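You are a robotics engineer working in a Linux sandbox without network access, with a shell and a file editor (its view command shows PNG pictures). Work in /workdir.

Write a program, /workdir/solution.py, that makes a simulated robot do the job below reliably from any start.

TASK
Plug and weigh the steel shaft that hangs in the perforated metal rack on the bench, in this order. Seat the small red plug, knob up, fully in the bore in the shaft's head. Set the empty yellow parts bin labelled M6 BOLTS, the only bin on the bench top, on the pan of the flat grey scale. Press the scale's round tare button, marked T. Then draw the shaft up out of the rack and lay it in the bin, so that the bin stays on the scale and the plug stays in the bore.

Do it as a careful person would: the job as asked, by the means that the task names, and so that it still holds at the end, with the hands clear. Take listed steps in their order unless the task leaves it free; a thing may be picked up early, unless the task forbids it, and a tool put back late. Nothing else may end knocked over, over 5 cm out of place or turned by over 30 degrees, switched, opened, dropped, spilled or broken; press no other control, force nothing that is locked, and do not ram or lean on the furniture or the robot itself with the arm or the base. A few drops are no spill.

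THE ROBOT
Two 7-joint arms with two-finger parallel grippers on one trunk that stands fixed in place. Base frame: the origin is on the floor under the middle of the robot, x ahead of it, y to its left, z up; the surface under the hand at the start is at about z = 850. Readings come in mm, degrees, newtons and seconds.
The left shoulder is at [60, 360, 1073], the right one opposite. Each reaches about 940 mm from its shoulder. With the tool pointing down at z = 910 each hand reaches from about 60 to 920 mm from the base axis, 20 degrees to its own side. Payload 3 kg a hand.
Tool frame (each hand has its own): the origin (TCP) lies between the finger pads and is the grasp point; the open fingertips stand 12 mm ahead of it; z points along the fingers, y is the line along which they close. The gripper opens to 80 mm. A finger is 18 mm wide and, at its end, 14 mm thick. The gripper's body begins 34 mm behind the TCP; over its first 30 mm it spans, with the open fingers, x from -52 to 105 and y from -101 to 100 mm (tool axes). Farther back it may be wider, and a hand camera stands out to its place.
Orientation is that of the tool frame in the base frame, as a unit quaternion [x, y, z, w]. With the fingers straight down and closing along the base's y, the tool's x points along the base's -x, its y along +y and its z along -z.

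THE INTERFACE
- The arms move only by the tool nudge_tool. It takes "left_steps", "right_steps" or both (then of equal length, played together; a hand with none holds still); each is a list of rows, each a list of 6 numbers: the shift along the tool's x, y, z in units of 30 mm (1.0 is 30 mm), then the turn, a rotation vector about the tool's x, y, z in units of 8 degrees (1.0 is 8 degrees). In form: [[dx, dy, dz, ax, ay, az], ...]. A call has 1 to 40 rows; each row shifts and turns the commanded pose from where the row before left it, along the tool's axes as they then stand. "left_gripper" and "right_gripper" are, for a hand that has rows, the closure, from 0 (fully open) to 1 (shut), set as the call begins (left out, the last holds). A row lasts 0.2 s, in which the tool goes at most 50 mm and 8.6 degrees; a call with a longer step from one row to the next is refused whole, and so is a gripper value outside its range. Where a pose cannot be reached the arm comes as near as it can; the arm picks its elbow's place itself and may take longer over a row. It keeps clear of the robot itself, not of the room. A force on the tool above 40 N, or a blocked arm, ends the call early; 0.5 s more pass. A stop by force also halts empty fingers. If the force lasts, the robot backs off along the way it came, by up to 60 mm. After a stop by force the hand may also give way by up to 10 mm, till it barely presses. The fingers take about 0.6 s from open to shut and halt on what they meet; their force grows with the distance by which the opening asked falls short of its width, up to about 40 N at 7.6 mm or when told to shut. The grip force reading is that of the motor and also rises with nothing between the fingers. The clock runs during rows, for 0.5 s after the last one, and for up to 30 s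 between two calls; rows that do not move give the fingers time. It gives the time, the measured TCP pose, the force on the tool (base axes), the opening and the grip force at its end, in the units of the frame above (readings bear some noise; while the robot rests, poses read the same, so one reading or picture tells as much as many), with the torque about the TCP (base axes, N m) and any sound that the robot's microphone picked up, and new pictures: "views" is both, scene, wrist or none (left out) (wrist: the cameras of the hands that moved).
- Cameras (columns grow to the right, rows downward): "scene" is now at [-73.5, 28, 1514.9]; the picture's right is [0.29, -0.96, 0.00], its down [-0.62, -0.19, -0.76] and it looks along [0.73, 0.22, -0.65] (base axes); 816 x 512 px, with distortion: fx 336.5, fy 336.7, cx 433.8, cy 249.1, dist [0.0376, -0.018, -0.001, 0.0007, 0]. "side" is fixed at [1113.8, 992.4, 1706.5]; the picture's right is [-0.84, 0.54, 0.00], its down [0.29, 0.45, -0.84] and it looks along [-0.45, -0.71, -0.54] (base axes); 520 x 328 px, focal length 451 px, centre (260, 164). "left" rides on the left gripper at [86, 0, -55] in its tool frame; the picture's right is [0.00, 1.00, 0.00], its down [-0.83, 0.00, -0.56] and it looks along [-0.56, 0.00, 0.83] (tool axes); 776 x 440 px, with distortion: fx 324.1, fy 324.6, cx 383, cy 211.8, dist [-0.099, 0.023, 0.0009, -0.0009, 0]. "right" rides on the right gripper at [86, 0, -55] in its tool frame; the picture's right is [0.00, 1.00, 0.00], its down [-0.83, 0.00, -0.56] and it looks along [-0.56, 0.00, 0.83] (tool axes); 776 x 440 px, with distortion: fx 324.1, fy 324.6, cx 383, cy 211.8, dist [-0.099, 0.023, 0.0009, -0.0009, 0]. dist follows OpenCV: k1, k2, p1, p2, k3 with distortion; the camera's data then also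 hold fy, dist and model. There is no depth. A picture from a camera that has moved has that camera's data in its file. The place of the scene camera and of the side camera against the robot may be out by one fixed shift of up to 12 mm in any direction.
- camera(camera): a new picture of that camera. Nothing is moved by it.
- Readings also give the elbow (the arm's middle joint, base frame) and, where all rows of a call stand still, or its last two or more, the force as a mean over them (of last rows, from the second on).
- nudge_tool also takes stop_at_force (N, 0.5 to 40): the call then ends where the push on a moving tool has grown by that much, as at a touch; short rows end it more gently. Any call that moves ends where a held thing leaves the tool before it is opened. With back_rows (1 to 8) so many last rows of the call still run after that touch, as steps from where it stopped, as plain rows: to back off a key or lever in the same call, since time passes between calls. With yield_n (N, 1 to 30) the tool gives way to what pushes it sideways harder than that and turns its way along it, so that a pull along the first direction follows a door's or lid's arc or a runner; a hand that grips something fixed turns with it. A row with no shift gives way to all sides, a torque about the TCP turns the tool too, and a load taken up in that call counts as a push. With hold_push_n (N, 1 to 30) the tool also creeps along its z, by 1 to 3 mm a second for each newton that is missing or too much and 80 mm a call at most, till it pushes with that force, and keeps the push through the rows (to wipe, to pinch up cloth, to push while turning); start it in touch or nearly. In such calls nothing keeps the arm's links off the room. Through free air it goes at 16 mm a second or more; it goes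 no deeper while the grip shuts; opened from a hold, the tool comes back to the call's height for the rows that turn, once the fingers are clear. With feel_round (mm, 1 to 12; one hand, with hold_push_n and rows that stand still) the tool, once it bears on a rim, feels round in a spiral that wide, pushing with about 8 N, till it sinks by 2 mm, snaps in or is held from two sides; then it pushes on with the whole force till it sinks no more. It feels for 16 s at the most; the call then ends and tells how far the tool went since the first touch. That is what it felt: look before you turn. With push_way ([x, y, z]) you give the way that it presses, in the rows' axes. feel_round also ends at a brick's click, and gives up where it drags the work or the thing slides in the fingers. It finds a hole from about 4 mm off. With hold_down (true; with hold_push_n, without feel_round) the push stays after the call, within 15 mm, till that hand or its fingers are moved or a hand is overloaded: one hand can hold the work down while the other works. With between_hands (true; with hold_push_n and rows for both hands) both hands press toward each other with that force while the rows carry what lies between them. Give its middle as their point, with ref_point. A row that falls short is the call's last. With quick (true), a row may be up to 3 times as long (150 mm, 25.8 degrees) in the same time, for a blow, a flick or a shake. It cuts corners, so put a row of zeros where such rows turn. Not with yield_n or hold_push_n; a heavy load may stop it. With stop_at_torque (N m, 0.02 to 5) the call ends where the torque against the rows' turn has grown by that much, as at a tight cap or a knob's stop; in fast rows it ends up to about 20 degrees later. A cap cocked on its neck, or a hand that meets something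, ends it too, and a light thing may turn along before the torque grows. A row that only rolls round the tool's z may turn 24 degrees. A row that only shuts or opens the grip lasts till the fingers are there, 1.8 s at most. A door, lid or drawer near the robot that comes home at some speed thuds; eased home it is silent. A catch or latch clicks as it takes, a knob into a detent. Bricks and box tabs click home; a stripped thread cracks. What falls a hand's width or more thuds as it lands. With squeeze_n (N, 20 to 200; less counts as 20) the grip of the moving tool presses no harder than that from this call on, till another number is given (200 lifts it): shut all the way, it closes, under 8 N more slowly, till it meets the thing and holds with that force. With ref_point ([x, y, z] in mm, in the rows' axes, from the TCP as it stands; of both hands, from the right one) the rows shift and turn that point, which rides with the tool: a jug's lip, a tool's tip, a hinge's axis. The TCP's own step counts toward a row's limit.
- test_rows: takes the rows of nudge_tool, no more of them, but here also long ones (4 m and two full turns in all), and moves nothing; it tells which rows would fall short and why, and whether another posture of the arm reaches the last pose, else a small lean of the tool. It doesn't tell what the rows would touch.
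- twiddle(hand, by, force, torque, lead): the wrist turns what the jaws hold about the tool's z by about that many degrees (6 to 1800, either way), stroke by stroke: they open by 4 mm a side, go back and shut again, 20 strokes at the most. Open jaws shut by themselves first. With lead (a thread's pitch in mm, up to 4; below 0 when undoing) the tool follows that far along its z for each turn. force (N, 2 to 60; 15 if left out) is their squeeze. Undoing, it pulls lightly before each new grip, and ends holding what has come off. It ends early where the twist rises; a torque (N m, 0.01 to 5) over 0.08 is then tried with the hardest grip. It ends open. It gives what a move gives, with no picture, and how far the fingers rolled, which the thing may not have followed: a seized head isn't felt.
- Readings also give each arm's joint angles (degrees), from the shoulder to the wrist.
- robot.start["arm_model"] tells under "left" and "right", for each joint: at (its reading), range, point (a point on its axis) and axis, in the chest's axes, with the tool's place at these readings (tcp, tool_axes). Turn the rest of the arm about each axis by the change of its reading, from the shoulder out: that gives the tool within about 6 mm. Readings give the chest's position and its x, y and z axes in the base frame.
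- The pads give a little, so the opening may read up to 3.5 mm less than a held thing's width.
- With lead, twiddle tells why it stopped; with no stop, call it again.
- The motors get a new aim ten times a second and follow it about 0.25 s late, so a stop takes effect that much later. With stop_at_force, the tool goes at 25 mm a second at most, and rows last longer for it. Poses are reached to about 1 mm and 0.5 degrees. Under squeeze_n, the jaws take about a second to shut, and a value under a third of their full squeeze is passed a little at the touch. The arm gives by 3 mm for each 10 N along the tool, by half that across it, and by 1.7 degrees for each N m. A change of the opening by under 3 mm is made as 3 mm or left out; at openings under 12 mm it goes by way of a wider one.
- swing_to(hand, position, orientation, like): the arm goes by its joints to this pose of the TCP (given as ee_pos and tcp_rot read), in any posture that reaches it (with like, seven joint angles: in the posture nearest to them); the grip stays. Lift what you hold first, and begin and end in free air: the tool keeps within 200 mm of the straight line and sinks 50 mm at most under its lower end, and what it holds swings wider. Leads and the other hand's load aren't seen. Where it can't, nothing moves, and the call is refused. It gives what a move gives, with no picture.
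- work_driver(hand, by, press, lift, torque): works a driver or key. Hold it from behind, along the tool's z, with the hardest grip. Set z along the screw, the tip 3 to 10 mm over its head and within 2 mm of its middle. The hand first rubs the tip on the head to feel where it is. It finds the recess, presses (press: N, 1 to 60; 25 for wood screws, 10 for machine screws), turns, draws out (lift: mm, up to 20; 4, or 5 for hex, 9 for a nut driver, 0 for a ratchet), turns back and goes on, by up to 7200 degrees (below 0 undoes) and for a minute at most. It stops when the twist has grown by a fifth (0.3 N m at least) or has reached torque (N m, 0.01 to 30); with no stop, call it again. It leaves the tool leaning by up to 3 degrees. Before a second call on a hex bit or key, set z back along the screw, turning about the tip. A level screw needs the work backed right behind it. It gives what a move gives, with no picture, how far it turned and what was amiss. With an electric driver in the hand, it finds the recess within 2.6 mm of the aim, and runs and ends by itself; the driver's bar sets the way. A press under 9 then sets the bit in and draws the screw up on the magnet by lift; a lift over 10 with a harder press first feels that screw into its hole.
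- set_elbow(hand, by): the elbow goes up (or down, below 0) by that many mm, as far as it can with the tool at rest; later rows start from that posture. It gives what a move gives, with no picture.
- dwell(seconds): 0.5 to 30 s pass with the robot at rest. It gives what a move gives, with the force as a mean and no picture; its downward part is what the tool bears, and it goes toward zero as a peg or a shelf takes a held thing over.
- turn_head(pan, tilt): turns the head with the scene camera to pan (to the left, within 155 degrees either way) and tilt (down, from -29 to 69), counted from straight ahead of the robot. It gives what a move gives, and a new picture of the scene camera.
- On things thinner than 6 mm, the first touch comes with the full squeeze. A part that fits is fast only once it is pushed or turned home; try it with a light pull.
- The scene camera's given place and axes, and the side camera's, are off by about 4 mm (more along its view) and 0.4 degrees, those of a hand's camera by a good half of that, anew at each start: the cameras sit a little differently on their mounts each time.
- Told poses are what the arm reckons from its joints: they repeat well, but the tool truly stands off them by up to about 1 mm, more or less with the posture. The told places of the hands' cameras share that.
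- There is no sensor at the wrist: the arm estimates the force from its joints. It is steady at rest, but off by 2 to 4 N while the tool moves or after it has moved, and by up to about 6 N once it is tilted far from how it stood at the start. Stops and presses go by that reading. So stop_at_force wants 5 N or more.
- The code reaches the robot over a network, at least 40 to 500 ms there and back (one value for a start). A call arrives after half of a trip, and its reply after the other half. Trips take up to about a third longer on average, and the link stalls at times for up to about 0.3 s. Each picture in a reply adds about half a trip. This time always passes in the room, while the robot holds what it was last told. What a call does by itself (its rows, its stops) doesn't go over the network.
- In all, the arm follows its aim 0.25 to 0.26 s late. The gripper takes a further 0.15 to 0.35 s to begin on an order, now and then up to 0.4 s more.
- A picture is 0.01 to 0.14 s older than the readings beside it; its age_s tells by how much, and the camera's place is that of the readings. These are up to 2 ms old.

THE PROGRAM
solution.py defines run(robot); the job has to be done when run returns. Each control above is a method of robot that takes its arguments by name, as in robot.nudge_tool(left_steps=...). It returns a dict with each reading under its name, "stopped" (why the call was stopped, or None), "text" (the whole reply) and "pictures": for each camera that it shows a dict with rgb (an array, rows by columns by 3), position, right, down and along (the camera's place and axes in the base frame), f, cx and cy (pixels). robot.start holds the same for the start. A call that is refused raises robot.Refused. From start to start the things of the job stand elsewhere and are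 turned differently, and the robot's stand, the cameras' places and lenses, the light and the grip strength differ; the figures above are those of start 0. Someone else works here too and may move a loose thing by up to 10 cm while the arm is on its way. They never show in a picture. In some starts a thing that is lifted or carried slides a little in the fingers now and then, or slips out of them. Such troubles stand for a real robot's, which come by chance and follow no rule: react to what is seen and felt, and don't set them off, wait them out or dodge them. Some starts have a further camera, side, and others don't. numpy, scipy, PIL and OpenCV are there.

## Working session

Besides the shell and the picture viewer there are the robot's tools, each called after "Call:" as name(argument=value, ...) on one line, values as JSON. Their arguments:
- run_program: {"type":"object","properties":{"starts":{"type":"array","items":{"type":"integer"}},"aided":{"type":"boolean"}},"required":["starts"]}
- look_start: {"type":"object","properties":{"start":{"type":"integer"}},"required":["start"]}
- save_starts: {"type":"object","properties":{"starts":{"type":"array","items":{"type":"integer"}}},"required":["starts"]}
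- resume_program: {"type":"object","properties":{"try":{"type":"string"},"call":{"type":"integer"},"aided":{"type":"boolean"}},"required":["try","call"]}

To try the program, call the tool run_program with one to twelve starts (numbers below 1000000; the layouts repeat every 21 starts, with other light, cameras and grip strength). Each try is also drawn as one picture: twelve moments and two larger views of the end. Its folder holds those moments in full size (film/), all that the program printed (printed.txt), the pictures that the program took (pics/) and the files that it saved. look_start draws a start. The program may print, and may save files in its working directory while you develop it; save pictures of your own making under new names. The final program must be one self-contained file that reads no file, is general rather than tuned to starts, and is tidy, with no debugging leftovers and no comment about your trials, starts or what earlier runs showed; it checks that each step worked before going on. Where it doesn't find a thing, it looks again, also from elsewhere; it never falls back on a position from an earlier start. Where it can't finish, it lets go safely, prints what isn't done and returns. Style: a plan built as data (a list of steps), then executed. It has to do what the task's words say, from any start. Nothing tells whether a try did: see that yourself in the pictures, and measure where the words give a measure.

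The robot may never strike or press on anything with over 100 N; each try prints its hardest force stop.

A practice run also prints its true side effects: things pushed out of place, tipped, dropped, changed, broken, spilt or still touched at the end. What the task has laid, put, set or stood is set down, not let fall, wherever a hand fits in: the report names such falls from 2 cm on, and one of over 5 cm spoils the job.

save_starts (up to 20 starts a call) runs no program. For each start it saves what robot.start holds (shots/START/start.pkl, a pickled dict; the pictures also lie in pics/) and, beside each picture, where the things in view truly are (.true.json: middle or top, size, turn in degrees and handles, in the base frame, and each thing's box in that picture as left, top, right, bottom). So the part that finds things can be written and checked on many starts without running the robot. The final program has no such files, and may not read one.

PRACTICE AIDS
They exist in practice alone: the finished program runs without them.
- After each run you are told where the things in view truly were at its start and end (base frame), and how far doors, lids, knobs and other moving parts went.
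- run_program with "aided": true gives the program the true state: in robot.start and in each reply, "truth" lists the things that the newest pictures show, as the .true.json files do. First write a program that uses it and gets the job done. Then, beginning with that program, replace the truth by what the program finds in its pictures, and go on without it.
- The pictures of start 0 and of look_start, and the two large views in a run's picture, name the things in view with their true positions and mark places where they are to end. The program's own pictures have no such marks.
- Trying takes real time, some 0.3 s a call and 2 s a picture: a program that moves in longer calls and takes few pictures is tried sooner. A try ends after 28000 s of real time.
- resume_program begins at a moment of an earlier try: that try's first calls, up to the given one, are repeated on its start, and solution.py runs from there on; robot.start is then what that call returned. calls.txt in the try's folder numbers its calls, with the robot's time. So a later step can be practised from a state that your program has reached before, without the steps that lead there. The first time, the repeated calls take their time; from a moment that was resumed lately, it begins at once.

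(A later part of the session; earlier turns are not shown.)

```bash
cd /workdir && cat src/3_motion.py
```

```text
# ------------------------------------------------------------ reach and room

Block = namedtuple("Block", "pose half padding", defaults=[0])
Option = namedtuple("Option", "hand way cost choice")
Route = namedtuple("Route", "hand way choice joints score")

# The hand as balls in the tool frame: x, y, z, radius.
HAND_BALLS = np.array([[x, y, -34, 0] for x in (-30, 30) for y in np.linspace(-101, 101, 9)]
                      + [[0, y, -66, 32] for y in np.linspace(-72, 72, 5)]
                      + [[-42, 0, -60, 14], [-42, 0, -80, 14], [92, 0, -62, 24], [58, 0, -80, 12],
                         [0, 0, -125, 50], [0, 0, -175, 55], [0, 0, -235, 55]], float)
FINGER_BALLS = np.array([[0, y, 0, 16] for y in (-47, 0, 47)], float)
LINK_RADIUS = 72.0
MAST_AT = (-165, 0, 50)         # what carries the head, in the chest's frame
STRETCHED = 27.0                # the elbow's angle when the arm is straight


def block(frame, low, high):
    low, high = np.array(low, float), np.array(high, float)
    return Block(Pose(frame.place((low + high) / 2), frame.axes), (high - low) / 2)


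def room_to(blocks, centres, radii):
    """The least gap between some balls and some blocks, for each set of balls."""
    room = np.full(centres.shape[:-2], np.inf)
    for pose, half, padding in blocks:
        beyond = abs(pose.local(centres)) - half
        gaps = np.linalg.norm(np.maximum(beyond, 0), axis=-1) + np.minimum(beyond.max(-1), 0) - radii
        room = np.minimum(room, gaps.min(-1) - padding)
    return room


class Arm:
    """An arm's kinematics, worked out for many postures at once."""

    def __init__(self, start, hand):
        model = start["arm_model"][hand]
        chest = Pose(np.array(start["chest position"], float), np.array(start["chest axes"], float).T)
        self.rest = np.array(model["at"], float)
        self.low, self.high = np.array(model["range"], float).T
        self.low[3] = STRETCHED
        self.points = chest.place(model["point"])
        axes = np.array(model["axis"]) @ chest.axes.T
        self.axes = axes / np.linalg.norm(axes, axis=1, keepdims=True)
        tool_axes = Rotation.from_matrix(np.transpose(model["tool_axes"])).as_matrix()
        self.tool = chest.then(Pose(np.array(model["tcp"]), tool_axes))
        self.side, self.shoulder = SIDE[hand], self.points[0]
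        self.pan_sense = np.sign(self.axes[0, 2])
        self.roll_sense = np.sign(self.axes[6] @ self.tool.axes[:, 2])
        self.column = Block(level(*self.shoulder).shifted(-170 * Z), 170 * Z, 66)
        self.mast = Block(chest.then(level(*MAST_AT)), 450 * Z, 110)
        self.parked_blocks = [self.column._replace(padding=92),
                              Block(level(*self.shoulder).shifted(640 * Z), np.array([150, 150, 0]), 150)]

    def parked(self, azimuth):
        """The posture with the hand raised over the shoulder, which is narrowest toward the azimuth."""
        return np.array([self.pan_sense * azimuth, -45, 0, 80, 0, 87, 0], float)

    def folded(self, azimuth, roll):
        """The posture with the hand drawn in, high and pointing down."""
        return np.array([self.pan_sense * azimuth, -42, 0, 135, 0, 87, roll], float)

    def bearing(self, point):
        return heading(point - self.shoulder)

    def forward(self, joints):
        """Tool positions, tool axes, and a point and a direction for each joint."""
        spin, shift = np.tile(np.eye(3), (len(joints), 1, 1)), np.zeros((len(joints), 3))
        points, axes = [], []
        for point, axis, angle in zip(self.points, self.axes, np.radians(joints - self.rest).T[..., None, None]):
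            points.append(spin @ point + shift)
            axes.append(spin @ axis)
            cross = np.cross(np.eye(3), axis)
            spin = spin @ (np.eye(3) + np.sin(angle) * cross + (1 - np.cos(angle)) * (cross @ cross))
            shift = points[-1] - spin @ point
        return spin @ self.tool.at + shift, spin @ self.tool.axes, np.stack(points, 1), np.stack(axes, 1)

    def pose(self, joints):
        at, axes, _, _ = self.forward(joints[None])
        return Pose(at[0], axes[0])

    def solve(self, joints, at, axes, rounds):
        """The postures that reach these poses with the least motion, and by how much they miss."""
        for _ in range(rounds):
            now_at, now_axes, points, pivots = self.forward(joints)
            error = np.c_[(at - now_at) / 300, np.cross(now_axes, axes, axis=1).sum(2) / 2]
            rates = np.concatenate([np.cross(pivots, now_at[:, None] - points) / 300, pivots], 2)
            damped = rates.swapaxes(1, 2) @ rates + 1e-4 * np.eye(6)
            change = (rates @ np.linalg.solve(damped, error[..., None]))[..., 0]
            change *= 0.4 / np.maximum(abs(change).max(1, keepdims=True), 0.4)
            joints = np.clip(joints + np.degrees(change), self.low, self.high)
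        return joints, np.linalg.norm(at - now_at, axis=1) + 40 * np.linalg.norm(axes - now_axes, axis=(1, 2))

    def postures(self, at, axes, swivel):
        """Elbow-up postures for these poses, with the elbow swung aside by about `swivel`."""
        wrists = at - 200 * axes[..., 2] - self.shoulder
        joints = np.tile([0.0, 5, swivel, 100, 0, 75, 0], (len(at), 1))
        joints[:, 0] = self.pan_sense * np.degrees(np.arctan2(wrists[:, 1], wrists[:, 0])) - swivel
        rest = self.forward(joints)[1].swapaxes(1, 2) @ axes
        roll = np.degrees(np.arctan2(rest[:, 1, 0] - rest[:, 0, 1], rest[:, 0, 0] + rest[:, 1, 1]))
        middle = (self.low[6] + self.high[6]) / 2
        joints[:, 6] = middle + wrap(self.roll_sense * roll - middle)
        return self.solve(joints, at, axes, 14)

    def after(self, joints, way):
        """The posture at the end of a way that begins in this one."""
        for pose in along(way, 70, 14):
            joints = self.solve(joints[None], pose.at[None], pose.axes[None], 4)[0][0]
        return joints

    def links(self, joints):
        """The middles of balls: one for the bulge beside the wrist, then the forearm from the elbow to the wrist."""
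        _, _, points, axes = self.forward(joints)
        elbow, wrist = points[:, 3:4], points[:, 4:5]
        forearm = elbow + (wrist - elbow) * np.linspace(0, 1, 5)[:, None]
        return np.concatenate([wrist - 62 * self.side * axes[:, 5:6], forearm], 1)

    def room(self, joints, blocks, balls=HAND_BALLS):
        """The least gap between the arm and the blocks, its own column or the mast, for each posture."""
        at, axes, _, _ = self.forward(joints)
        centres = at[:, None] + balls[:, :3] @ axes.swapaxes(1, 2)
        return np.minimum(room_to([*blocks, self.column, self.mast], centres, balls[:, 3]),
                          room_to(blocks, self.links(joints), LINK_RADIUS))

    def drawn_in(self, joints):
        """The folded posture that faces the same way as this one."""
        return self.folded(self.bearing((self.links(joints[None])[0, -1] + self.pose(joints).at) / 2), joints[6])

    def detours(self, first, last, blocks):
        """The clearest ways from one posture to another, as lists of postures, the shortest first."""
        here, there, pose = self.drawn_in(first), self.drawn_in(last), self.pose(first)
        detours = [[], [(first + last + here + there) / 4], [(first + here) / 2, (last + there) / 2],
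                   [(here + there) / 2], [here], [there], [here, there], [here, self.folded(0, 0), there]]
        raised = self.after(first, [pose, pose.shifted(150 * Z)])
        detours += [[raised, *detour] for detour in detours]
        lacks = []
        for detour in detours:
            stations = [first, *detour, last]
            trail = np.concatenate([np.linspace(a, b, 25) for a, b in zip(stations, stations[1:])])
            room, at = self.room(trail, blocks, np.r_[HAND_BALLS, FINGER_BALLS]), self.forward(trail)[0]
            from_ends = [room[end] + 0.2 * np.linalg.norm(at - at[end], axis=1) for end in (0, -1)]
            lacks.append(max((np.minimum(np.minimum(*from_ends), 40) - room).max() - 3, 0))
        return [[*detours[k], last] for k in np.argsort(lacks, kind="stable") if lacks[k] < min(lacks) + 15]

    def judge(self, ways, blocks, swivel):
        """For each way the posture to begin it in, and how much it leaves to spare in the joints and in the room."""
        count = max(map(len, ways))
        stations = [[way[min(k, len(way) - 1)] for way in ways] for k in range(count)]
        at, axes = (np.array([[pose[part] for pose in poses] for poses in stations]) for part in (0, 1))
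        first, miss = self.postures(at[0], axes[0], swivel)
        joints, spare = first.copy(), np.where(miss < 2, np.inf, -np.inf)
        for k in range(count):
            live = np.flatnonzero(spare > 0)
            if not len(live):
                break
            after, miss = self.solve(joints[live], at[k, live], axes[k, live], 4)
            limits = np.minimum(after - self.low, self.high - after).min(1)
            jerk = abs(after - joints[live]).max(1)
            spare[live] = np.min([spare[live], limits, 45 - jerk, self.room(after, blocks)], 0)
            spare[live[miss >= 2]] = -1
            joints[live] = after
        return first, spare


# -------------------------------------------------------------------- motion

class Setback(Exception):
    """An attempt that did not come off; `undone` is the act of an earlier step that has to be done again."""

    def __init__(self, reason, undone=None):
        super().__init__(reason)
        self.undone = undone


class Refusal(Setback):
    """A call that the robot would not carry out."""


def rows_through(poses):
    return np.reshape([np.r_[before.local(after.at) / 30, turn_between(before.axes, after.axes) / 8]
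                       for before, after in zip(poses, poses[1:])], (-1, 6))


class Body:
    """The robot, moved by poses rather than rows."""

    def __init__(self, robot):
        self.robot = robot
        self.readings = dict(robot.start)
        self.arms = {hand: Arm(robot.start, hand) for hand in SIDE}
        self.shunned = []           # routes that led to a setback

    def call(self, control, **arguments):
        try:
            reply = getattr(self.robot, control)(**arguments)
        except self.robot.Refused as refusal:
            raise Refusal(f"{control} was refused: {refusal}") from refusal
        self.readings.update(reply)
        return reply

    def pose(self, hand):
        return Pose(np.array(self.readings[f"{hand}_ee_pos"], float),
                    Rotation.from_quat(self.readings[f"{hand}_tcp_rot"]).as_matrix())

    def joints(self, hand):
        return np.array(self.readings[f"{hand}_joint angles"], float)

    def gap(self, hand):
        return self.readings[f"{hand}_finger_gap"]

    def picture(self, camera):
        return Picture(self.call("camera", camera=camera)["pictures"][camera])

    def head_picture(self, pan, tilt):
        return Picture(self.call("turn_head", pan=float(pan), tilt=float(tilt))["pictures"]["scene"])

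    def nudge(self, hand, rows, gap=None, **options):
        options[f"{hand}_steps"] = np.asarray(rows, float).tolist()
        if gap is not None:
            options[f"{hand}_gripper"] = 1 - gap / OPENING
        return self.call("nudge_tool", **options)

    def grip(self, hand, gap):
        self.nudge(hand, np.zeros((5, 6)), gap)
        return self.gap(hand)

    def follow(self, hand, way, step, swing, **options):
        """Take the tool through some poses; the reply of the last call tells whether it was stopped."""
        rows = np.r_[rows_through(along([self.pose(hand), *way], step, swing)), np.zeros((1, 6))]
        for begin in range(0, len(rows), 40):
            reply = self.nudge(hand, rows[begin:begin + 40], **options)
            if reply["stopped"]:
                break
        return reply

    def move(self, hand, way, step=40, swing=8, within=6.0, **options):
        """A move through free air, which has to arrive."""
        for _ in range(3):
            stopped = self.follow(hand, way, step, swing, **options)["stopped"]
            if stopped:
                raise Setback(stopped)
            way = way[-1:]
            miss = apart(self.pose(hand), way[0])
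            if miss < within:
                return
        if miss > 6:
            raise Setback(f"the {hand} hand fell short of its aim")

    def feel(self, hand, way, force, step=5):
        """A slow move that ends at a touch, with the reply."""
        return self.follow(hand, way, step, 2, stop_at_force=force)

    def settle(self, hand, way, force):
        """Lower a load till it rests. The force reading wanders, so a touch is felt for twice."""
        if self.feel(hand, way, force, step=3)["stopped"]:
            self.feel(hand, way[-1:], force, step=2)

    def swing(self, hand, joints):
        """Go to a posture straight through the joints, in parts that keep the tool near a line."""
        arm, now = self.arms[hand], self.joints(hand)
        if abs(joints - now).max() < 1:
            return
        halfway = (now + joints) / 2
        begin, middle, end = arm.pose(now), arm.pose(halfway), arm.pose(joints)
        if length(middle.at - (begin.at + end.at) / 2) > 130 or middle.at[2] < min(begin.at[2], end.at[2]) - 30:
            self.swing(hand, halfway)
        reply = self.call("swing_to", hand=hand, position=end.at.tolist(), like=joints.tolist(),
                          orientation=Rotation.from_matrix(end.axes).as_quat().tolist())
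        if reply["stopped"]:
            raise Setback(reply["stopped"])

    def travel(self, hand, joints, blocks):
        """Take an empty hand to a posture round the blocks, by another way where the robot refuses one."""
        for rank in range(6):
            detours = self.arms[hand].detours(self.joints(hand), joints, blocks)
            with suppress(Refusal):
                for station in detours[rank % len(detours)]:
                    self.swing(hand, station)
                return
        raise Setback(f"the {hand} arm finds no way to its next posture")

    def choose(self, options, blocks, least=4.0):
        """The best of some options, by what it leaves to spare, its cost and how far off it begins."""
        best = None
        for hand, arm in self.arms.items():
            own = [option for option in options if option.hand == hand]
            ways = [along(option.way, 70, 14) for option in own]
            costs = [option.cost + 6 * sum(route.hand == hand and apart(route.way[0], option.way[0]) < 12
                                           for route in self.shunned) for option in own]
            for swivel in (0, 35, -35) if own else ():
                first, spare = arm.judge(ways, blocks + self.arms[other_hand(hand)].parked_blocks, swivel)
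                scores = np.minimum(spare, 22) - costs - abs(first - self.joints(hand)).max(1) / 60 - abs(swivel) / 20
                k = np.where(spare > least, scores, -np.inf).argmax()
                if spare[k] > least and (best is None or scores[k] > best.score):
                    best = Route(hand, own[k].way, own[k].choice, first[k], scores[k])
        return best

    def can_follow(self, hand, way):
        """Whether the robot itself finds a way in reach from where the hand is."""
        rows = rows_through([self.pose(hand), *way])
        return f"{hand} hand would fall short" not in self.call("test_rows", **{f"{hand}_steps": rows[:40].tolist()})


def other_hand(hand):
    return "left" if hand == "right" else "right"
```

```bash
cd /workdir && sed -n 1,380p src/4_job.py
```

```text
# ----------------------------------------------------------------------- job

# The choices in moving a thing; angles are headings or leans.
PlugMove = namedtuple("PlugMove", "hold pick goal put lean steep slant", defaults=[0])
BinMove = namedtuple("BinMove", "wall spin tilt goal sweep under_way higher")
ShaftMove = namedtuple("ShaftMove", "azimuth spin early")

# Openings that tell of a good hold.
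KNOB_GAP, FLANGE_GAP, WALL_GAP, HEAD_GAP = (8, 15), (8, 45), (1, 8), (39, 48)
EMPTY_GAP = 1.0
PLUG_OPENING = 50.0
OVER_SCALE = 19.0               # a hold on the very top of a lying plug, which clears the scale's edge
HAND_ROOM = 150.0               # what a hand may need beside the plug
NOUGHT_WIDTH = (22, 35)         # of "0 g" on the display
COCKED = 12.0                   # how far the plug leans while its edge finds the bore
SHAFT_HOLD = 164.0              # from the shaft's tip to where its head is gripped
TIP_REST = -85.0                # where along the bin the tip is to lie


def knob_hold(tilt, spin):
    """The tool in the plug's frame: on the knob, the fingertips just clear of the flange."""
    tips = 12 * math.cos(math.radians(tilt)) + 9 * math.sin(math.radians(tilt))
    return Pose(Z * (KNOB[0] + tips + 1.5), pointing(0, tilt, spin))


def flange_hold(lean, aside, tilt, spin, back=6):
    """The tool in the frame of a lying plug: across its flange, the fingertips clear of what it lies on."""
    axes = turn(Y, -lean) @ pointing(aside, tilt, spin)
    return Pose(Z * PLUG_WAIST - back * axes[:, 2], axes)


def cocked_plug(side, slide, height, share):
    """The plug in the bore's frame, leaning to one side and slid toward it."""
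    return Pose(np.array([0, side * slide, height]), turn(X, -side * share * COCKED))


def bin_hold(move):
    """The tool in the bin's frame: on the middle of its left (1), right (-1) or back (0) wall."""
    at = [-5, move.wall * (BIN_WIDE - WALL) / 2] if move.wall else [(WALL - BIN_LONG) / 2, 0]
    return Pose(np.r_[at, BIN_HIGH - 16], pointing(0 if move.wall else 90, move.tilt, move.spin))


def shaft_hold(move):
    """The tool in the frame of the shaft's tip: on the head, clear of the plug."""
    return Pose(np.array([-2.5, 0, SHAFT_HOLD]), pointing(0, 60, move.spin))


class Job:
    """What is known of the bench, and the skills and checks of which the plan is made."""

    def __init__(self, robot):
        self.body = Body(robot)
        self.rack = self.bore = self.scale = self.bin = self.plug = None
        self.holding = None         # the hand that has something in it
        self.trail = []             # the way by which that thing has come
        self.route = None           # the last one that was begun
        self.gaze = np.array(robot.start["head pan, tilt"], float)
        self.head_view = None

    # -- the room

    def blocks(self, *without):
        """What the arms keep off. The bench beside the rack counts as taken: by machines left, by tools right."""
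        (deep, wide), bench = RACK_HALF, BENCH - RACK_TOP
        blocks = {
            "bench": block(self.rack, (-deep - STRIP - 20, -1500, -500), (600, 1500, bench)),
            "plate": block(self.rack, (-deep - 5, -wide - 5, -12), (deep, wide + 5, 0)),
            "base": block(self.rack, (-deep - 8, -wide - 5, bench), (deep, wide + 5, bench + 35)),
            "inside": block(self.rack, (-deep + 35, -wide, bench), (deep, wide, 0)),
            "left post": block(self.rack, (-deep + 5, wide - 35, bench), (deep, wide + 5, 0)),
            "right post": block(self.rack, (-deep + 5, -wide - 5, bench), (deep, 35 - wide, 0)),
            "machines": block(self.rack, (-deep - 15, wide + 40, bench), (600, 1200, 500)),
            "tools": block(self.rack, (-deep - 15, -1200, bench), (600, -wide, bench + 42)),
            "jars": block(self.rack, (-deep + 150, -1200, bench), (600, -wide, bench + 130)),
            "shaft": block(self.bore, (-24, -24, -48), (24, 24, 18)) if self.bore else
            block(self.rack, (-deep, -wide, 0), (deep, wide, 50)),
            "scale": self.scale and Block(self.scale.then(level(*SCALE_MIDDLE)), np.r_[SCALE_HALF, 3]),
            "bin": self.bin and self.bin_block()}
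        return [item for name, item in blocks.items() if item and name not in without]

    def bin_block(self):
        return block(self.bin, BIN_SOLID.min(0), BIN_SOLID.max(0))

    def bin_walls(self):
        x, y = BIN_LONG / 2, BIN_WIDE / 2
        return [block(self.bin, *corners) for corners in (
            [(-x, -y, 0), (WALL - x, y, BIN_HIGH)], [(x - WALL, -y, 0), (x, y, LIP_HIGH)],
            [(-x, -y, 0), (x - 20, WALL - y, BIN_HIGH)], [(-x, y - WALL, 0), (x - 20, y, BIN_HIGH)])]

    def in_bin(self, point):
        return bool(self.bin) and (abs(self.bin.local(point)[:2]) < [BIN_LONG / 2, BIN_WIDE / 2]).all()

    def ground(self, point):
        """The height of the scale or the bench under a point."""
        on_scale = self.scale and (abs(self.scale.local(point) - SCALE_MIDDLE)[:2] < SCALE_HALF).all()
        return PAN_TOP if on_scale else BENCH

    def floor(self, point):
        """The height of whatever a small thing would rest on under a point."""
        if self.bore and length((point - self.bore.at)[:2]) < HEAD_RADIUS + STEM[2] and point[2] > HEAD_TOP - 10:
            return HEAD_TOP
        if (abs(self.rack.local(point)[:2]) < RACK_HALF).all() and point[2] > RACK_TOP - 40:
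            return RACK_TOP
        return self.bin.at[2] + WALL if self.in_bin(point) else self.ground(point)

    def strip(self):
        """The middle of the free bench in front of the rack."""
        return self.rack.then(level(-RACK_HALF[0] - STRIP / 2, 0, BENCH - RACK_TOP))

    def travel(self, hand, joints):
        other = self.body.arms[other_hand(hand)]
        self.body.travel(hand, joints, other.parked_blocks + (self.blocks() if self.rack else []))

    def park(self, hand, azimuth=0.0):
        parked = self.body.arms[hand].parked(azimuth)
        if abs(self.body.joints(hand) - parked)[:6].max() > 10:
            self.travel(hand, parked)

    def begin(self, route):
        """Bring a route's hand to where the route begins, with the other one out of the way."""
        self.route = route
        other = self.body.arms[other_hand(route.hand)]
        trail = np.concatenate([pose.place(HAND_BALLS[:, :3]) for pose in route.way])
        nearest = min(trail, key=lambda point: length(point - other.shoulder))
        self.park(other_hand(route.hand), other.bearing(nearest) if length(nearest - other.shoulder) < 300 else 0)
        self.travel(route.hand, route.joints)
        if len(route.way) > 1 and not self.body.can_follow(route.hand, route.way):
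            raise Setback(f"the {route.hand} arm cannot go the way that was chosen")

    def shun_route(self):
        """Have the next attempt go about it in another way, if there is one."""
        if self.route:
            self.body.shunned.append(self.route)

    def grasp(self, hand, gaps, name):
        self.body.grip(hand, 0)
        self.trail = [self.body.pose(hand)]
        self.check_hold(hand, gaps, name)

    def carry(self, hand, way, gaps, name, **options):
        """Move with a thing in the hand, and make sure that it is still there."""
        self.trail += way
        try:
            self.body.move(hand, way, **options)
        finally:
            self.check_hold(hand, gaps, name)

    def check_hold(self, hand, gaps, name):
        self.holding = hand if self.body.gap(hand) > EMPTY_GAP else None
        if not gaps[0] < self.body.gap(hand) < gaps[1]:
            raise Setback(f"the fingers have no good hold of the {name}")

    def release(self, hand, gap):
        self.body.grip(hand, gap)
        self.holding = None

    def rise(self, hand, by):
        """Go straight up, however far the arm's aim has sunk into what it pressed on."""
        self.body.follow(hand, [self.body.pose(hand).shifted(by * Z)], 30, 8)

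    def make_safe(self):
        """Put what is held back the way it came, and lift low hands clear."""
        hand = self.holding
        if hand and self.body.grip(hand, 0) > EMPTY_GAP:        # fingers that lost a thing may still be closing
            trail = along(self.trail, 25, 6)
            reached = np.argmin([apart(pose, self.body.pose(hand)) for pose in trail])
            self.body.follow(hand, trail[reached:0:-1], 25, 8, stop_at_force=20)
            self.body.settle(hand, [trail[0].shifted(-4 * Z)], 7)
            self.release(hand, min(self.body.gap(hand) + 25, OPENING))
        self.holding = None
        for hand in SIDE:
            height = self.body.pose(hand).at[2]
            if height < HEAD_TOP + 50:
                self.rise(hand, min(HEAD_TOP + 60 - height, 130))

    # -- looking

    def inspect(self, point, distance, finder, facing=None, hands=tuple(SIDE)):
        """What a finder makes of a close picture of a point, taken by whichever hand is best placed."""
        options, blocks = [], self.blocks()
        for hand, spin, lean in itertools.product(hands, (0, 180), (10, 25)):
            ahead = self.body.arms[hand].bearing(point) if facing is None else facing
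            for aside in (0, 28, -28, 60, -60) if facing is None else (0, 25, -25):
                pose = looking_at(point, pointing(ahead + aside, lean + (34 if spin else -34), spin), distance)
                if room_to(blocks, pose.place(FINGER_BALLS[:, :3]), FINGER_BALLS[:, 3]) > 4:
                    options.append(Option(hand, [pose], abs(aside) / 100 + lean / 20, None))
        route = self.body.choose(options, blocks)
        if route is None:
            return None
        self.begin(route)
        found = finder(self.body.picture(route.hand))
        if found is None:
            self.shun_route()
        return found

    def overview(self, pan=0, tilt=0):
        self.hands_clear()
        return self.body.head_picture(*(self.gaze + (pan, tilt)))

    def views(self):
        """Pictures of the bench, from more and more places."""
        yield self.head_view or self.overview()
        for azimuth, (hand, arm) in itertools.product((0, 50, -35), self.body.arms.items()):
            self.park(other_hand(hand))
            self.travel(hand, arm.folded(azimuth * SIDE[hand], 0))
            yield self.body.picture(hand)
        for pan, tilt in ((-35, 0), (35, 0), (0, 20), (0, -15)):
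            yield self.overview(pan, tilt)

    def search(self, name, finder):
        for picture in self.views():
            found = finder(picture)
            if found:
                return found
        raise Setback(f"the {name} is not to be seen")

    def locate(self, name, known, spots, close_up):
        """A thing as it is seen from close by: where it was, or wherever a search shows something like it."""
        def confirmed(picture):
            return next(filter(None, map(close_up, filter(None, spots(picture)))), None)

        return known and close_up(known) or self.search(name, confirmed)

    def survey(self):
        """Find the rack and the bin roughly, and the shaft's bore and the scale from close by."""
        self.head_view = first = self.overview()
        try:
            self.rack, heads = self.search("rack", self.rack_and_heads)
            self.scale = self.search("scale", self.scale_on_strip)
            self.bin = self.search("bin", lambda picture: find_bin(picture, self.ground))
        finally:
            self.head_view = None
        self.view_bore(heads)
        self.view_display()
        self.plug = next(iter(self.plug_spots(first)), None)

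    @staticmethod
    def rack_and_heads(picture):
        rack = find_rack(picture)
        return rack and (rack, likely_heads(picture, rack))

    def scale_on_strip(self, picture):
        return find_scale(picture, self.strip(), (STRIP / 2 + 40, 800), 1.5)

    def view_bore(self, heads):
        """Look into the likely heads till one shows the bore, and place the rack by the hole under that."""
        for head in heads[:6]:
            self.bore = self.inspect(head, 240, partial(find_bore, near=head, within=150))
            if self.bore:
                error = min((self.bore.at - hole for hole in self.rack.place(RACK_HOLES)), key=length)
                self.rack = self.rack.shifted(error * [1, 1, 0])
                return
        raise Setback("the shaft's bore is not to be seen")

    def view_display(self):
        """Look down on the display from its front, and place the scale by that; gives the width of the writing."""
        def close_up(scale):
            def read(picture):
                seen = find_scale(picture, scale.then(level(*DISPLAY_AT)), (140, 190), 3.5)
                return seen and (seen, text_width(picture, seen))

            return self.inspect(scale.place(DISPLAY_AT), 260, read, scale.yaw)

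        self.scale, width = self.locate("scale", self.scale, lambda picture: [self.scale_on_strip(picture)], close_up)
        return width

    def view_bin(self, hands=tuple(SIDE)):
        """Look down into the bin, and place it by that."""
        def close_up(known):
            return self.inspect(known.at + 40 * Z, 350, partial(find_bin, floor=self.ground, known=known), hands=hands)

        self.bin = self.locate("bin", self.bin, lambda picture: [find_bin(picture, self.ground)], close_up)

    # -- the plug

    def plug_spots(self, picture):
        """Where on the bench or the rack there is something red of the plug's size, the likeliest first."""
        spots = []
        for blob in picture.red_blobs():
            z = RACK_TOP
            for _ in range(3):
                point = picture.on_level(blob.middle, z + 17)[0]
                z = self.floor(point)
            if self.bore and length(picture.on_level(blob.middle, HEAD_TOP + 5)[0] - self.bore.at) < 45:
                point, z = self.bore.at + Z, HEAD_TOP - STEM[1]
            depth, aside, _ = self.strip().local(point)
            if 300 < blob.area * picture.grain(point) ** 2 < 2200 and -160 < depth < 300 and abs(aside) < 1000:
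                spots.append((abs(depth), level(*point[:2], z)))
        return [spot for _, spot in sorted(spots, key=lambda pair: pair[0])]

    def plug_in(self, picture, known, within=130):
        on_shaft = length((known.at - self.bore.at)[:2]) < within and find_plug_on_shaft(picture, self.bore.at)
        return on_shaft or find_loose_plug(picture, known, within, self.floor)

    def knob_is_up(self):
        return self.plug.lean < (IN_MOUTH + ON_STEM) / 2

    def plug_is_askew(self):
        return self.knob_is_up() and self.plug.lean > 1

    def view_plug(self):
        def close_up(spot):
            return self.inspect(spot.at + 17 * Z, 230, partial(self.plug_in, known=spot))

        known, self.plug = self.plug, None
        self.plug = self.locate("plug", known, lambda picture: self.plug_spots(picture)[:2], close_up)

    def plug_way(self, move):
        """From above the plug, by the grip and the carry, to above where it was put."""
        grip = self.plug.then(level(0, 0, 0, move.pick)).then(move.hold)
        waist = self.plug.place(PLUG_WAIST * Z)
        spot = {"bore": self.bore.at - STEM[1] * Z, "pan": self.scale.at, "spot": np.r_[waist[:2], self.floor(waist)]}
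        put = resting_plug(*spot[move.goal], move.put, move.lean).then(move.hold)
        away = Z - move.slant * grip.axes[:, 2] * [1, 1, 0]
        over, lifted = put.shifted(30 * Z), grip.shifted((45 if move.slant else 30) * away)
        if move.steep:
            height = max(lifted.at[2], over.at[2]) + (0 if move.goal == "bore" else 70)
            path = [Pose(np.r_[end.at[:2], height], end.axes) for end in (lifted, over)]
        else:
            front = over.shifted(self.rack.axes @ [-95, -60, 0]) if move.goal == "bore" else over
            half = between(lifted, front, length(front.at - lifted.at) / 2 + 1, 360)[0]
            path = [half.shifted(min(lifted.at[2] - half.at[2], 0) / 2 * Z), front]
        near = grip.shifted(34 * away)
        return [near.shifted(66 * Z), near, grip, lifted, *path, over, put, put.shifted(100 * Z)]

    def upright_moves(self, hand, goal, steep):
        """The ways to take a standing plug by its knob, with their costs."""
        arm = self.body.arms[hand]
        start, end = arm.bearing(self.plug.at), arm.bearing((self.bore if goal == "bore" else self.scale).at)
        holds = [(tilt, 180) for tilt in ((15, 30, 45, 60) if self.plug_is_askew() else (15, 30, 45))]
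        holds += [] if goal == "bore" else [(0, 180), (10, 0), (24, 0), (33, 0)]
        for (tilt, spin), pick, put in itertools.product(holds, (0, 25, -25, 50, -50, 80, -80), (0, 25, -25, 50)):
            yield (PlugMove(knob_hold(tilt, spin), start + pick * SIDE[hand], goal, end + put * SIDE[hand], 0, steep,
                            4 * (spin == 0)),
                   abs(tilt - 28) / 8 + (abs(pick) + abs(put)) / 60 + 8 * (spin == 0))

    def righting_moves(self, _hand, goal, steep):
        """The ways to turn a lying plug onto its foot or, from its knob, onto its stem with the knob this way."""
        leans = (0, 22) if self.plug.lean < 100 else (ON_STEM,)
        for lean, tilt, spin, twist in itertools.product(leans, range(11, -56, -11), (0, 180), range(-180, 180, 45)):
            put = self.plug.yaw + twist
            yield (PlugMove(flange_hold(self.plug.lean, 0, tilt, spin), 0, goal, put, lean, steep),
                   abs(twist) / 60 + (abs(wrap(put - 180)) / 20 if lean == ON_STEM else lean / 8))

    def fetching_moves(self, _hand, goal, steep, back=6):
        """The ways to bring a lying plug into the open with its knob this way, gripped as it comes."""
        holds = [(0, 180), (35, 180), (20, 0), (26, 0)]
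        for azimuth, (tilt, spin), put in itertools.product(range(-90, 91, 15), holds, range(0, 360, 45)):
            aside = self.rack.yaw + azimuth - self.plug.yaw
            hold = flange_hold(self.plug.lean, aside, tilt, spin, back)
            yield (PlugMove(hold, 0, goal, put, self.plug.lean, steep, 4 * (spin == 0)),
                   5 * abs(math.sin(math.radians(2 * aside))) + abs(put - 180) / 20 + back - 6)

    def plug_route(self):
        """Into the bore if one hand can do that; else to where the next attempt can take it better."""
        if self.knob_is_up():
            stages = [(self.upright_moves, "bore"), (self.upright_moves, "pan")]
        else:
            stages = [(self.righting_moves, "spot"), (self.righting_moves, "pan"), (self.fetching_moves, "pan"),
                      (partial(self.fetching_moves, back=OVER_SCALE), "pan")]
        blocks = self.blocks("bin", "shaft") + self.bin_walls() if self.in_bin(self.plug.at) else self.blocks("shaft")
        carries = (False, True) if self.plug.at[2] < RACK_TOP else [True]
        for least, (moves, goal), steep in itertools.product((4, 0), stages, carries):
            options = [Option(hand, self.plug_way(move), cost, move)
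                       for hand in SIDE for move, cost in moves(hand, goal, steep)]
            route = self.body.choose([option for option in options if self.plug_has_room(option)], blocks, least)
            if route:
                return route
        return None

    def plug_has_room(self, option):
        """The open fingertips land on nothing higher than the plug's floor, and a low carry keeps off the bin."""
        grip, path = option.way[2], np.array([pose.at for pose in option.way[3:-2]])
        tips = grip.place([[x, y, 12] for x in (-11, 11) for y in (-41, -22, 22, 41)])
        trail = np.linspace(path[:-1], path[1:], 8).reshape(-1, 3) - 18 * Z
        return (all(self.floor(tip) < tip[2] for tip in tips)
                and (option.choice.steep or room_to([self.bin_block()], trail, 26) > 0))

    def room_at_plug(self):
        """How far the bin is from the plug; below 0 with the plug in it."""
```

```bash
cd /workdir && sed -n 381,760p src/4_job.py
```

```text
        return room_to([self.bin_block()], self.plug.place([PLUG_WAIST * Z]), 0)

    def make_room(self):
        """Set the bin aside if it leaves no good way to the plug."""
        self.view_bin()
        route = self.plug_route()
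        aside = self.room_at_plug() > 0 and (route is None or route.score < 5) and self.room_route()
        if aside:
            self.move_bin(aside)

    def sight_bore(self, route):
        """Place the bore as the hand's camera shows it from where the plug will be offered to it."""
        hand, over = route.hand, route.way[-3]
        self.begin(Route(hand, route.way[::-1], None, self.body.arms[hand].after(route.joints, route.way), 0))
        self.body.move(hand, [over], gap=OPENING)
        self.bore = find_bore(self.body.picture(hand), self.bore.at, 30) or self.bore
        self.rise(hand, 70)

    def hover_over_plug(self, route):
        """Whether the plug, followed a little way from just above, is seen twice in one place."""
        self.begin(route)
        for _ in range(5):
            self.body.move(route.hand, [self.plug_way(route.choice)[1]], gap=PLUG_OPENING)
            known, self.plug = self.plug, self.plug_in(self.body.picture(route.hand), self.plug)
            if self.plug is None or apart(self.plug, known) > 25:
                break
            if apart(self.plug, known) < (20 if self.plug_is_askew() else 2.5):     # a lean shows only roughly
                return True
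        return False

    def approach_plug(self):
        """Bring a hand just above the plug, by a new route if it looks different from there; gives the route."""
        self.view_plug()
        if self.room_at_plug() < HAND_ROOM:
            self.make_room()
        for _ in range(2):
            route = self.plug_route()
            if route is None:
                raise Setback("no arm can take the plug")
            if route.choice.goal == "bore":
                self.sight_bore(route)
            if self.hover_over_plug(route):
                return route
            if self.plug is None:
                break
            self.rise(route.hand, 66)
        raise Setback("the plug is not where it was")

    def take_plug(self, hand, move, gaps):
        """Grip the plug where the last look showed it, and give the way from there on."""
        _, near, grip, *way = self.plug_way(move)
        self.body.move(hand, [near.shifted((grip.at - near.at) / 4)], within=1.2)
        touched = self.body.feel(hand, [grip], 8)["stopped"]
        if touched and (move.goal == "bore" or length(self.body.pose(hand).at - grip.at) > 10):
            raise Setback("the fingers met something on their way down to the plug")
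        self.grasp(hand, gaps, "plug")
        return way

    def seat_plug(self):
        route = self.approach_plug()
        hand, move = route.hand, route.choice
        gaps = KNOB_GAP if self.knob_is_up() else FLANGE_GAP
        *path, put, above = self.take_plug(hand, move, gaps)
        try:
            self.carry(hand, path, gaps, "plug")
            if move.goal == "bore":
                self.insert_plug(hand, move.hold)
            else:
                self.body.settle(hand, [put.shifted(-4 * Z)], 5)
            self.check_hold(hand, gaps, "plug")
        except Setback:
            self.plug = None
            raise
        self.plug = self.body.pose(hand).then(move.hold.inverse())
        self.release(hand, PLUG_OPENING)
        self.rise(hand, 30)
        self.body.move(hand, [above])

    def insert_plug(self, hand, hold):
        """Dip an edge of the cocked plug into the bore, slide it to the wall, straighten the plug and push it home."""
        body, side = self.body, SIDE[hand]
        for error in ((0, 0), (0, side), (2.2, 0), (-2.2, 0), (0, -2 * side)):
            self.rise(hand, 30)         # away from its reflection in the head
            self.check_hold(hand, KNOB_GAP, "plug")
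            tool = body.pose(hand)
            held = find_held_plug(body.picture(hand), tool, hold) or tool.then(hold.inverse())
            bore, grasp = level(*self.bore.at, held.yaw).then(level(*error, 0)), held.inverse().then(tool)

            def offered(slide, height, share):
                return bore.then(cocked_plug(side, slide, height, share)).then(grasp)

            def foot():
                return bore.local(body.pose(hand).then(grasp.inverse()).at)[2]

            def press_along(*way):
                body.follow(hand, way, 1, 1.2, hold_push_n=6, push_way=(-Z @ body.pose(hand).axes).tolist())
                self.check_hold(hand, KNOB_GAP, "plug")

            self.carry(hand, [offered(-4, 12, 1)], KNOB_GAP, "plug", step=10, swing=4, within=1.5)
            body.feel(hand, [offered(-4, -6, 1)], 5, step=2)
            rim = np.clip(foot(), 0, 7)
            press_along(offered(2.5, foot(), 1))
            press_along(offered(1.5, foot(), 0.5), offered(0.5, foot(), 0))
            if foot() < rim - 6:
                body.feel(hand, [body.pose(hand).shifted(-18 * Z)], 20, step=3)
                if foot() < rim + 4 - STEM[1]:
                    return
            elif 1.5 < foot() < 9:      # it stands on the head, so it has slid by that much
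                hold = hold.shifted(foot() * Z)
            self.rise(hand, 14 - foot())
        raise Setback("the plug did not enter the bore")

    def plug_is_seated(self):
        """A last look from just above, which also gives the best place for the bore."""
        if length((self.plug.at - self.bore.at)[:2]) > 12:
            return False
        seen = find_plug_on_shaft(self.body.picture(self.route.hand), self.bore.at)
        if seen is None or seen.at[2] > HEAD_TOP - STEM[1] + 1:
            return False
        self.bore = seen.shifted(STEM[1] * Z)
        return True

    # -- the bin

    def bin_way(self, move):
        """From above the bin, by the grip and a low carry that turns it clear of the rack, to above its goal.

        It turns by `under_way` before it travels and by the rest of `sweep` after; with None, as it travels."""
        start, goal = self.rack.inverse().then(self.bin), self.rack.inverse().then(move.goal)
        height = max(start.at[2] + 20, PAN_TOP + 16 - RACK_TOP) + move.higher
        stations = [(0, 0), (0.8, move.sweep), (1, move.sweep)] if move.under_way is None else \
            [(0, 0), (0, move.under_way), (1, move.under_way), (1, move.sweep)]
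        path = [level(*start.at[:2], height, start.yaw)]
        for first, second in zip(stations, stations[1:]):
            for share, angle in np.linspace(first, second, 2 + int(abs(second[1] - first[1]) / 15)):
                x, y, _ = start.at + share * (goal.at - start.at)
                reach = (BIN_SOLID @ turn(Z, start.yaw + angle)[0]).max()
                path.append(level(min(x, -RACK_HALF[0] - 36 - reach), y, height, start.yaw + angle))
        path += [level(*goal.at[:2], height, goal.yaw), goal.shifted(16 * Z)]
        path = [pose for pose, following in zip(path, [*path[1:], goal]) if apart(pose, following) > 0.1]
        poses = [self.bin.shifted(130 * Z), self.bin.shifted(55 * Z), self.bin,
                 *(self.rack.then(pose) for pose in path), move.goal, move.goal.shifted(130 * Z)]
        return [pose.then(bin_hold(move)) for pose in poses]

    def bin_options(self, goals, plain):
        """The ways to bring the bin to one of some goals: the plain ones, or all."""
        walls, tilts, heights = ((1, -1), [0], [0]) if plain else ((1, -1, 0), (0, 15, -15), (0, 35))
        crosswise = [] if plain else [wrap(self.rack.yaw + yaw - self.bin.yaw) for yaw in (0, 180)]
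        for wall, spin, tilt, higher, (goal, cost) in itertools.product(walls, (0, 180), tilts, heights, goals):
            short = wrap(goal.yaw - self.bin.yaw)
            cost += abs(tilt) / 8 + higher / 10 + 8 * (wall == 0)
            for sweep in (short, short - math.copysign(360, short)):
                for under_way in (None, 0, sweep, *crosswise):
                    turning = abs(sweep) if under_way is None else 20 + abs(under_way) + abs(sweep - under_way)
                    if abs(sweep) < 230 and turning < 260:
                        move = BinMove(wall, spin, tilt, goal, sweep, under_way, higher)
                        way = self.bin_way(move)
                        yield from (Option(hand, way, cost + turning / 30, move) for hand in SIDE)

    def bin_goals(self):
        return [self.scale.then(level(*BIN_AT, lip)) for lip in (90, -90)]

    def bin_route(self):
        """Onto the pan, across it, with the lip where the shaft can be laid over it; else turned part way."""
        goals = [(goal, -lay.score) for goal in self.bin_goals() for lay in [self.shaft_route(goal)] if lay]
        aside = self.scale.local(self.bin.at)[1]
        y = self.strip().local(self.scale.place([0, math.copysign(max(abs(aside), 210), aside), 0]))[1]
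        part_way = [(self.strip().then(level(-25, y, 0, yaw)), 0) for yaw in (0, 180)]
        part_way = [pair for pair in part_way if apart(pair[0], self.bin) > 40]
        for stage, plain in itertools.product((goals, part_way), (True, False)):
            route = self.body.choose(list(self.bin_options(stage, plain)), self.blocks("bin"), 8 if plain else 4)
            if route:
                return route
        raise Setback("no arm can take the bin")

    def room_route(self):
        """High enough to clear the plug, and along the bench away from it and from the scale."""
        strip, side = self.strip(), math.copysign(1, self.scale.local(self.bin.at)[1])
        nearest = max(side * strip.local(thing.at)[1] for thing in (self.plug, self.scale))
        goals = []
        for (extra, cost), yaw in itertools.product(((90, 0), (20, 6)), (self.bin.yaw - strip.yaw, 0, 180)):
            reach = abs(BIN_SOLID @ turn(Z, yaw)[1]).max()
            goals.append((strip.then(level(-25, side * (nearest + HAND_ROOM + extra + reach), 0, yaw)), cost))
        options = [option for option in self.bin_options(goals, False) if option.choice.higher]
        return self.body.choose(options, self.blocks("bin"))

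    def place_bin(self):
        self.view_display()
        self.view_bin()
        self.move_bin(self.bin_route())

    def move_bin(self, route):
        hand, move = route.hand, route.choice
        _, hover, grip, *path, put, above = route.way
        self.begin(route)
        self.body.move(hand, [hover], gap=60)
        seen = refit_bin(self.body.picture(hand), self.bin)
        if seen is None or not close_to(seen.then(bin_hold(move)), grip, (40, 12, 6)):
            raise Setback("the bin is not where it was")
        self.body.move(hand, [grip.shifted(35 * Z)], within=2)
        if self.body.feel(hand, [grip], 8)["stopped"]:
            raise Setback("the fingers met something on their way down to the bin's wall")
        self.grasp(hand, WALL_GAP, "bin")
        try:
            self.carry(hand, path, WALL_GAP, "bin", step=30, within=2)
            self.body.settle(hand, [put.shifted(-8 * Z)], 6)
            self.release(hand, 36)
        finally:
            if not self.holding:
                left = self.body.pose(hand).then(bin_hold(move).inverse())
                self.bin = level(*left.at[:2], self.ground(left.at), left.yaw)
        self.rise(hand, 45)
        self.body.move(hand, [above])

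    def bin_is_on_pan(self):
        self.view_bin()
        return self.bin_is_centred(1)

    def bin_is_centred(self, slack):
        return any(close_to(self.bin, goal, slack * np.array([16, 9, 5])) for goal in self.bin_goals())

    # -- the tare button

    def tare_way(self, axes):
        """Shut fingers come down on the button with their lowest edge."""
        edge = np.array([math.copysign(9, -axes[2, 0]), 0, 12])
        touch = Pose(self.scale.place(BUTTON_AT - 2 * X) - axes @ edge, axes)
        return [touch.shifted(self.scale.axes @ [-10, 0, 110]), touch.shifted(10 * Z), touch.shifted(-10 * Z)]

    def press_tare(self):
        if self.view_display() is None:
            raise Setback("the scale's display cannot be read")
        if not self.bin_is_centred(1.6):
            raise Setback("the bin does not stand on the pan", Job.place_bin)
        aims = [(pointing(self.scale.yaw + aside, tilt, spin), abs(aside) / 5 + abs(tilt - 30) / 10)
                for aside, tilt, spin in itertools.product((0, 8, -8), (22, 28, 35, 45), (0, 180))]
        options = [Option(hand, self.tare_way(axes), cost, None) for hand in SIDE for axes, cost in aims]
        route = self.body.choose(options, self.blocks("scale"))
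        if route is None:
            raise Setback("the bin leaves no room at the tare button", Job.place_bin)
        hand, (above, near, pressed) = route.hand, route.way
        self.begin(route)
        self.body.move(hand, [near], gap=0, within=2)
        self.body.feel(hand, [pressed], 9, step=1.5)
        self.rise(hand, 25)
        self.body.move(hand, [above])
        self.body.grip(hand, OPENING)

    def scale_is_tared(self):
        """With the bin on it, the display shows a lone nought."""
        width = self.view_display()
        return width is not None and NOUGHT_WIDTH[0] < width < NOUGHT_WIDTH[1]

    # -- the shaft

    def shaft_draw(self, move):
        """To the head, and up with it till the tip is clear of the rack."""
        grip = level(*(self.bore.at - SHAFT_LENGTH * Z), move.azimuth).then(shaft_hold(move))
        back = -grip.axes[:, 2]
        return [grip.shifted(75 * back + 45 * Z), grip.shifted(35 * back), grip,
                grip.shifted((RACK_TOP + 16 - HEAD_TOP + SHAFT_LENGTH) * Z)]

    def shaft_pose(self, move, bin_pose, lean, rise):
        """The tool with the shaft's tip `rise` above the bin's floor, and its head leaning toward the lip."""
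        roll = wrap(move.azimuth - bin_pose.yaw) * (1 - move.early) * max(1 - lean / 50, 0)
        edge = np.array([TIP_REST + min(rise, 20), -10 * (bin_pose.axes[:, 1] @ self.rack.axes[:, 0]), WALL + rise])
        tip = Pose(edge, turn(Y, lean)).then(level(-TIP_RADIUS, 0, 0, roll))
        return bin_pose.then(tip).then(shaft_hold(move))

    def shaft_route(self, bin_pose):
        options = []
        for (hand, arm), spin, aside, early in itertools.product(
                self.body.arms.items(), (180, 0), range(-60, 76, 15), (0, 0.5, 1)):
            move = ShaftMove(arm.bearing(self.bore.at) + aside * SIDE[hand], spin, early)
            if abs(wrap(move.azimuth - bin_pose.yaw)) < 170:
                way = [*self.shaft_draw(move), self.shaft_pose(move, bin_pose, 0, RACK_TOP + 13 - PAN_TOP),
                       *(self.shaft_pose(move, bin_pose, lean, 0) for lean in (0, 10, 20, 30, 40, 50, 66, 82))]
                options.append(Option(hand, [*way, way[-1].shifted(150 * Z)], 3 * (spin == 0) + early, move))
        low_bin = block(bin_pose, BIN_SOLID.min(0), BIN_SOLID.max(0) * [1, 1, 0.4])
        return self.body.choose(options, [*self.blocks("bin", "shaft"), low_bin])

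    def lay_shaft(self):
        route = self.shaft_route(self.bin)
        if route is None:
            raise Setback("no arm can lay the shaft in the bin where it stands", Job.place_bin)
        hand, move = route.hand, route.choice
        self.view_bin([hand])
        if not self.bin_is_centred(2):
            raise Setback("the bin no longer stands on the pan", Job.place_bin)
        self.begin(route)
        if not red_blobs_near(self.body.picture(hand), self.bore.at + 6 * Z, 14, (150, 1300)):
            if self.inspect(self.bore.at, 240, partial(find_bore, near=self.bore.at, within=20)):
                raise Setback("the plug is no longer in the bore", Job.seat_plug)
            raise Setback("the plugged shaft is not in the rack")
        _, near, grip, drawn = self.shaft_draw(move)
        self.body.move(hand, [near], gap=OPENING, within=1.5)
        if self.body.feel(hand, [grip], 8)["stopped"]:
            self.body.move(hand, [near])
            raise Setback("the hand met something on its way to the shaft's head")
        self.grasp(hand, HEAD_GAP, "shaft")
        self.carry(hand, [drawn], HEAD_GAP, "shaft", step=30)
        self.carry(hand, [self.shaft_pose(move, self.bin, 0, rise) for rise in (RACK_TOP + 13 - PAN_TOP, 30)],
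                   HEAD_GAP, "shaft")
        upright = self.shaft_pose(move, self.bin, 0, 0)
        self.carry(hand, [upright.shifted(12 * Z)], HEAD_GAP, "shaft")
        self.body.settle(hand, [upright.shifted(-8 * Z)], 7)
        self.check_hold(hand, HEAD_GAP, "shaft")
        slid = self.body.pose(hand).at[2] - upright.at[2]

        def leaning(lean):
            shaft = turn(self.bin.axes[:, 1], lean) @ Z
            return self.shaft_pose(move, self.bin, lean, 0).shifted(slid * shaft + 3 * Z)

        self.carry(hand, [leaning(lean) for lean in range(0, 71, 5)], HEAD_GAP, "shaft", step=20, swing=6)
        self.body.settle(hand, [leaning(lean) for lean in (74, 78, 82)], 8)
        self.release(hand, 56)
        self.rise(hand, 60)
        self.rise(hand, 100)

    def shaft_is_in_bin(self):
        """The plug lies in the bin with its stem out of sight, and the bin, still on the pan, is weighed as loaded."""
        self.view_bin()
        plugged = shows_laid_plug(self.body.picture(self.route.hand), self.bin)
        width = self.view_display()
        return plugged and self.bin_is_centred(3) and width is not None and width > NOUGHT_WIDTH[1]

    def hands_clear(self):
        for hand in SIDE:
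            self.park(hand)


Step = namedtuple("Step", "name act check tries")

PLAN = [
    Step("clear the view", Job.hands_clear, None, 2),
    Step("find the things", Job.survey, None, 2),
    Step("seat the plug in the shaft's bore", Job.seat_plug, Job.plug_is_seated, 14),
    Step("set the bin on the scale", Job.place_bin, Job.bin_is_on_pan, 14),
    Step("press the tare button", Job.press_tare, Job.scale_is_tared, 5),
    Step("lay the shaft in the bin", Job.lay_shaft, Job.shaft_is_in_bin, 12),
    Step("draw the hands clear", Job.hands_clear, None, 2),
]


def attempt(job, index):
    """Try a step once, and give the one to go on with: the next, the same again or one that has come undone."""
    step = PLAN[index]
    try:
        step.act(job)
        return index + 1 if step.check is None or step.check(job) else index
    except Setback as setback:
        print(f"{step.name}: {setback}")
        job.shun_route()
        with suppress(Setback):
            job.make_safe()
        return [other.act for other in PLAN].index(setback.undone) if setback.undone else index


def run(robot):
    job, index = Job(robot), 0
    tries = [step.tries for step in PLAN]
    while index < len(PLAN) and tries[index]:
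        tries[index] -= 1
        index = attempt(job, index)
    if index < len(PLAN):
        with suppress(Setback):
            job.hands_clear()
        print("Not done:", "; ".join(step.name for step in PLAN[index:-1]) or PLAN[-1].name)
    else:
        print("Done.")
```

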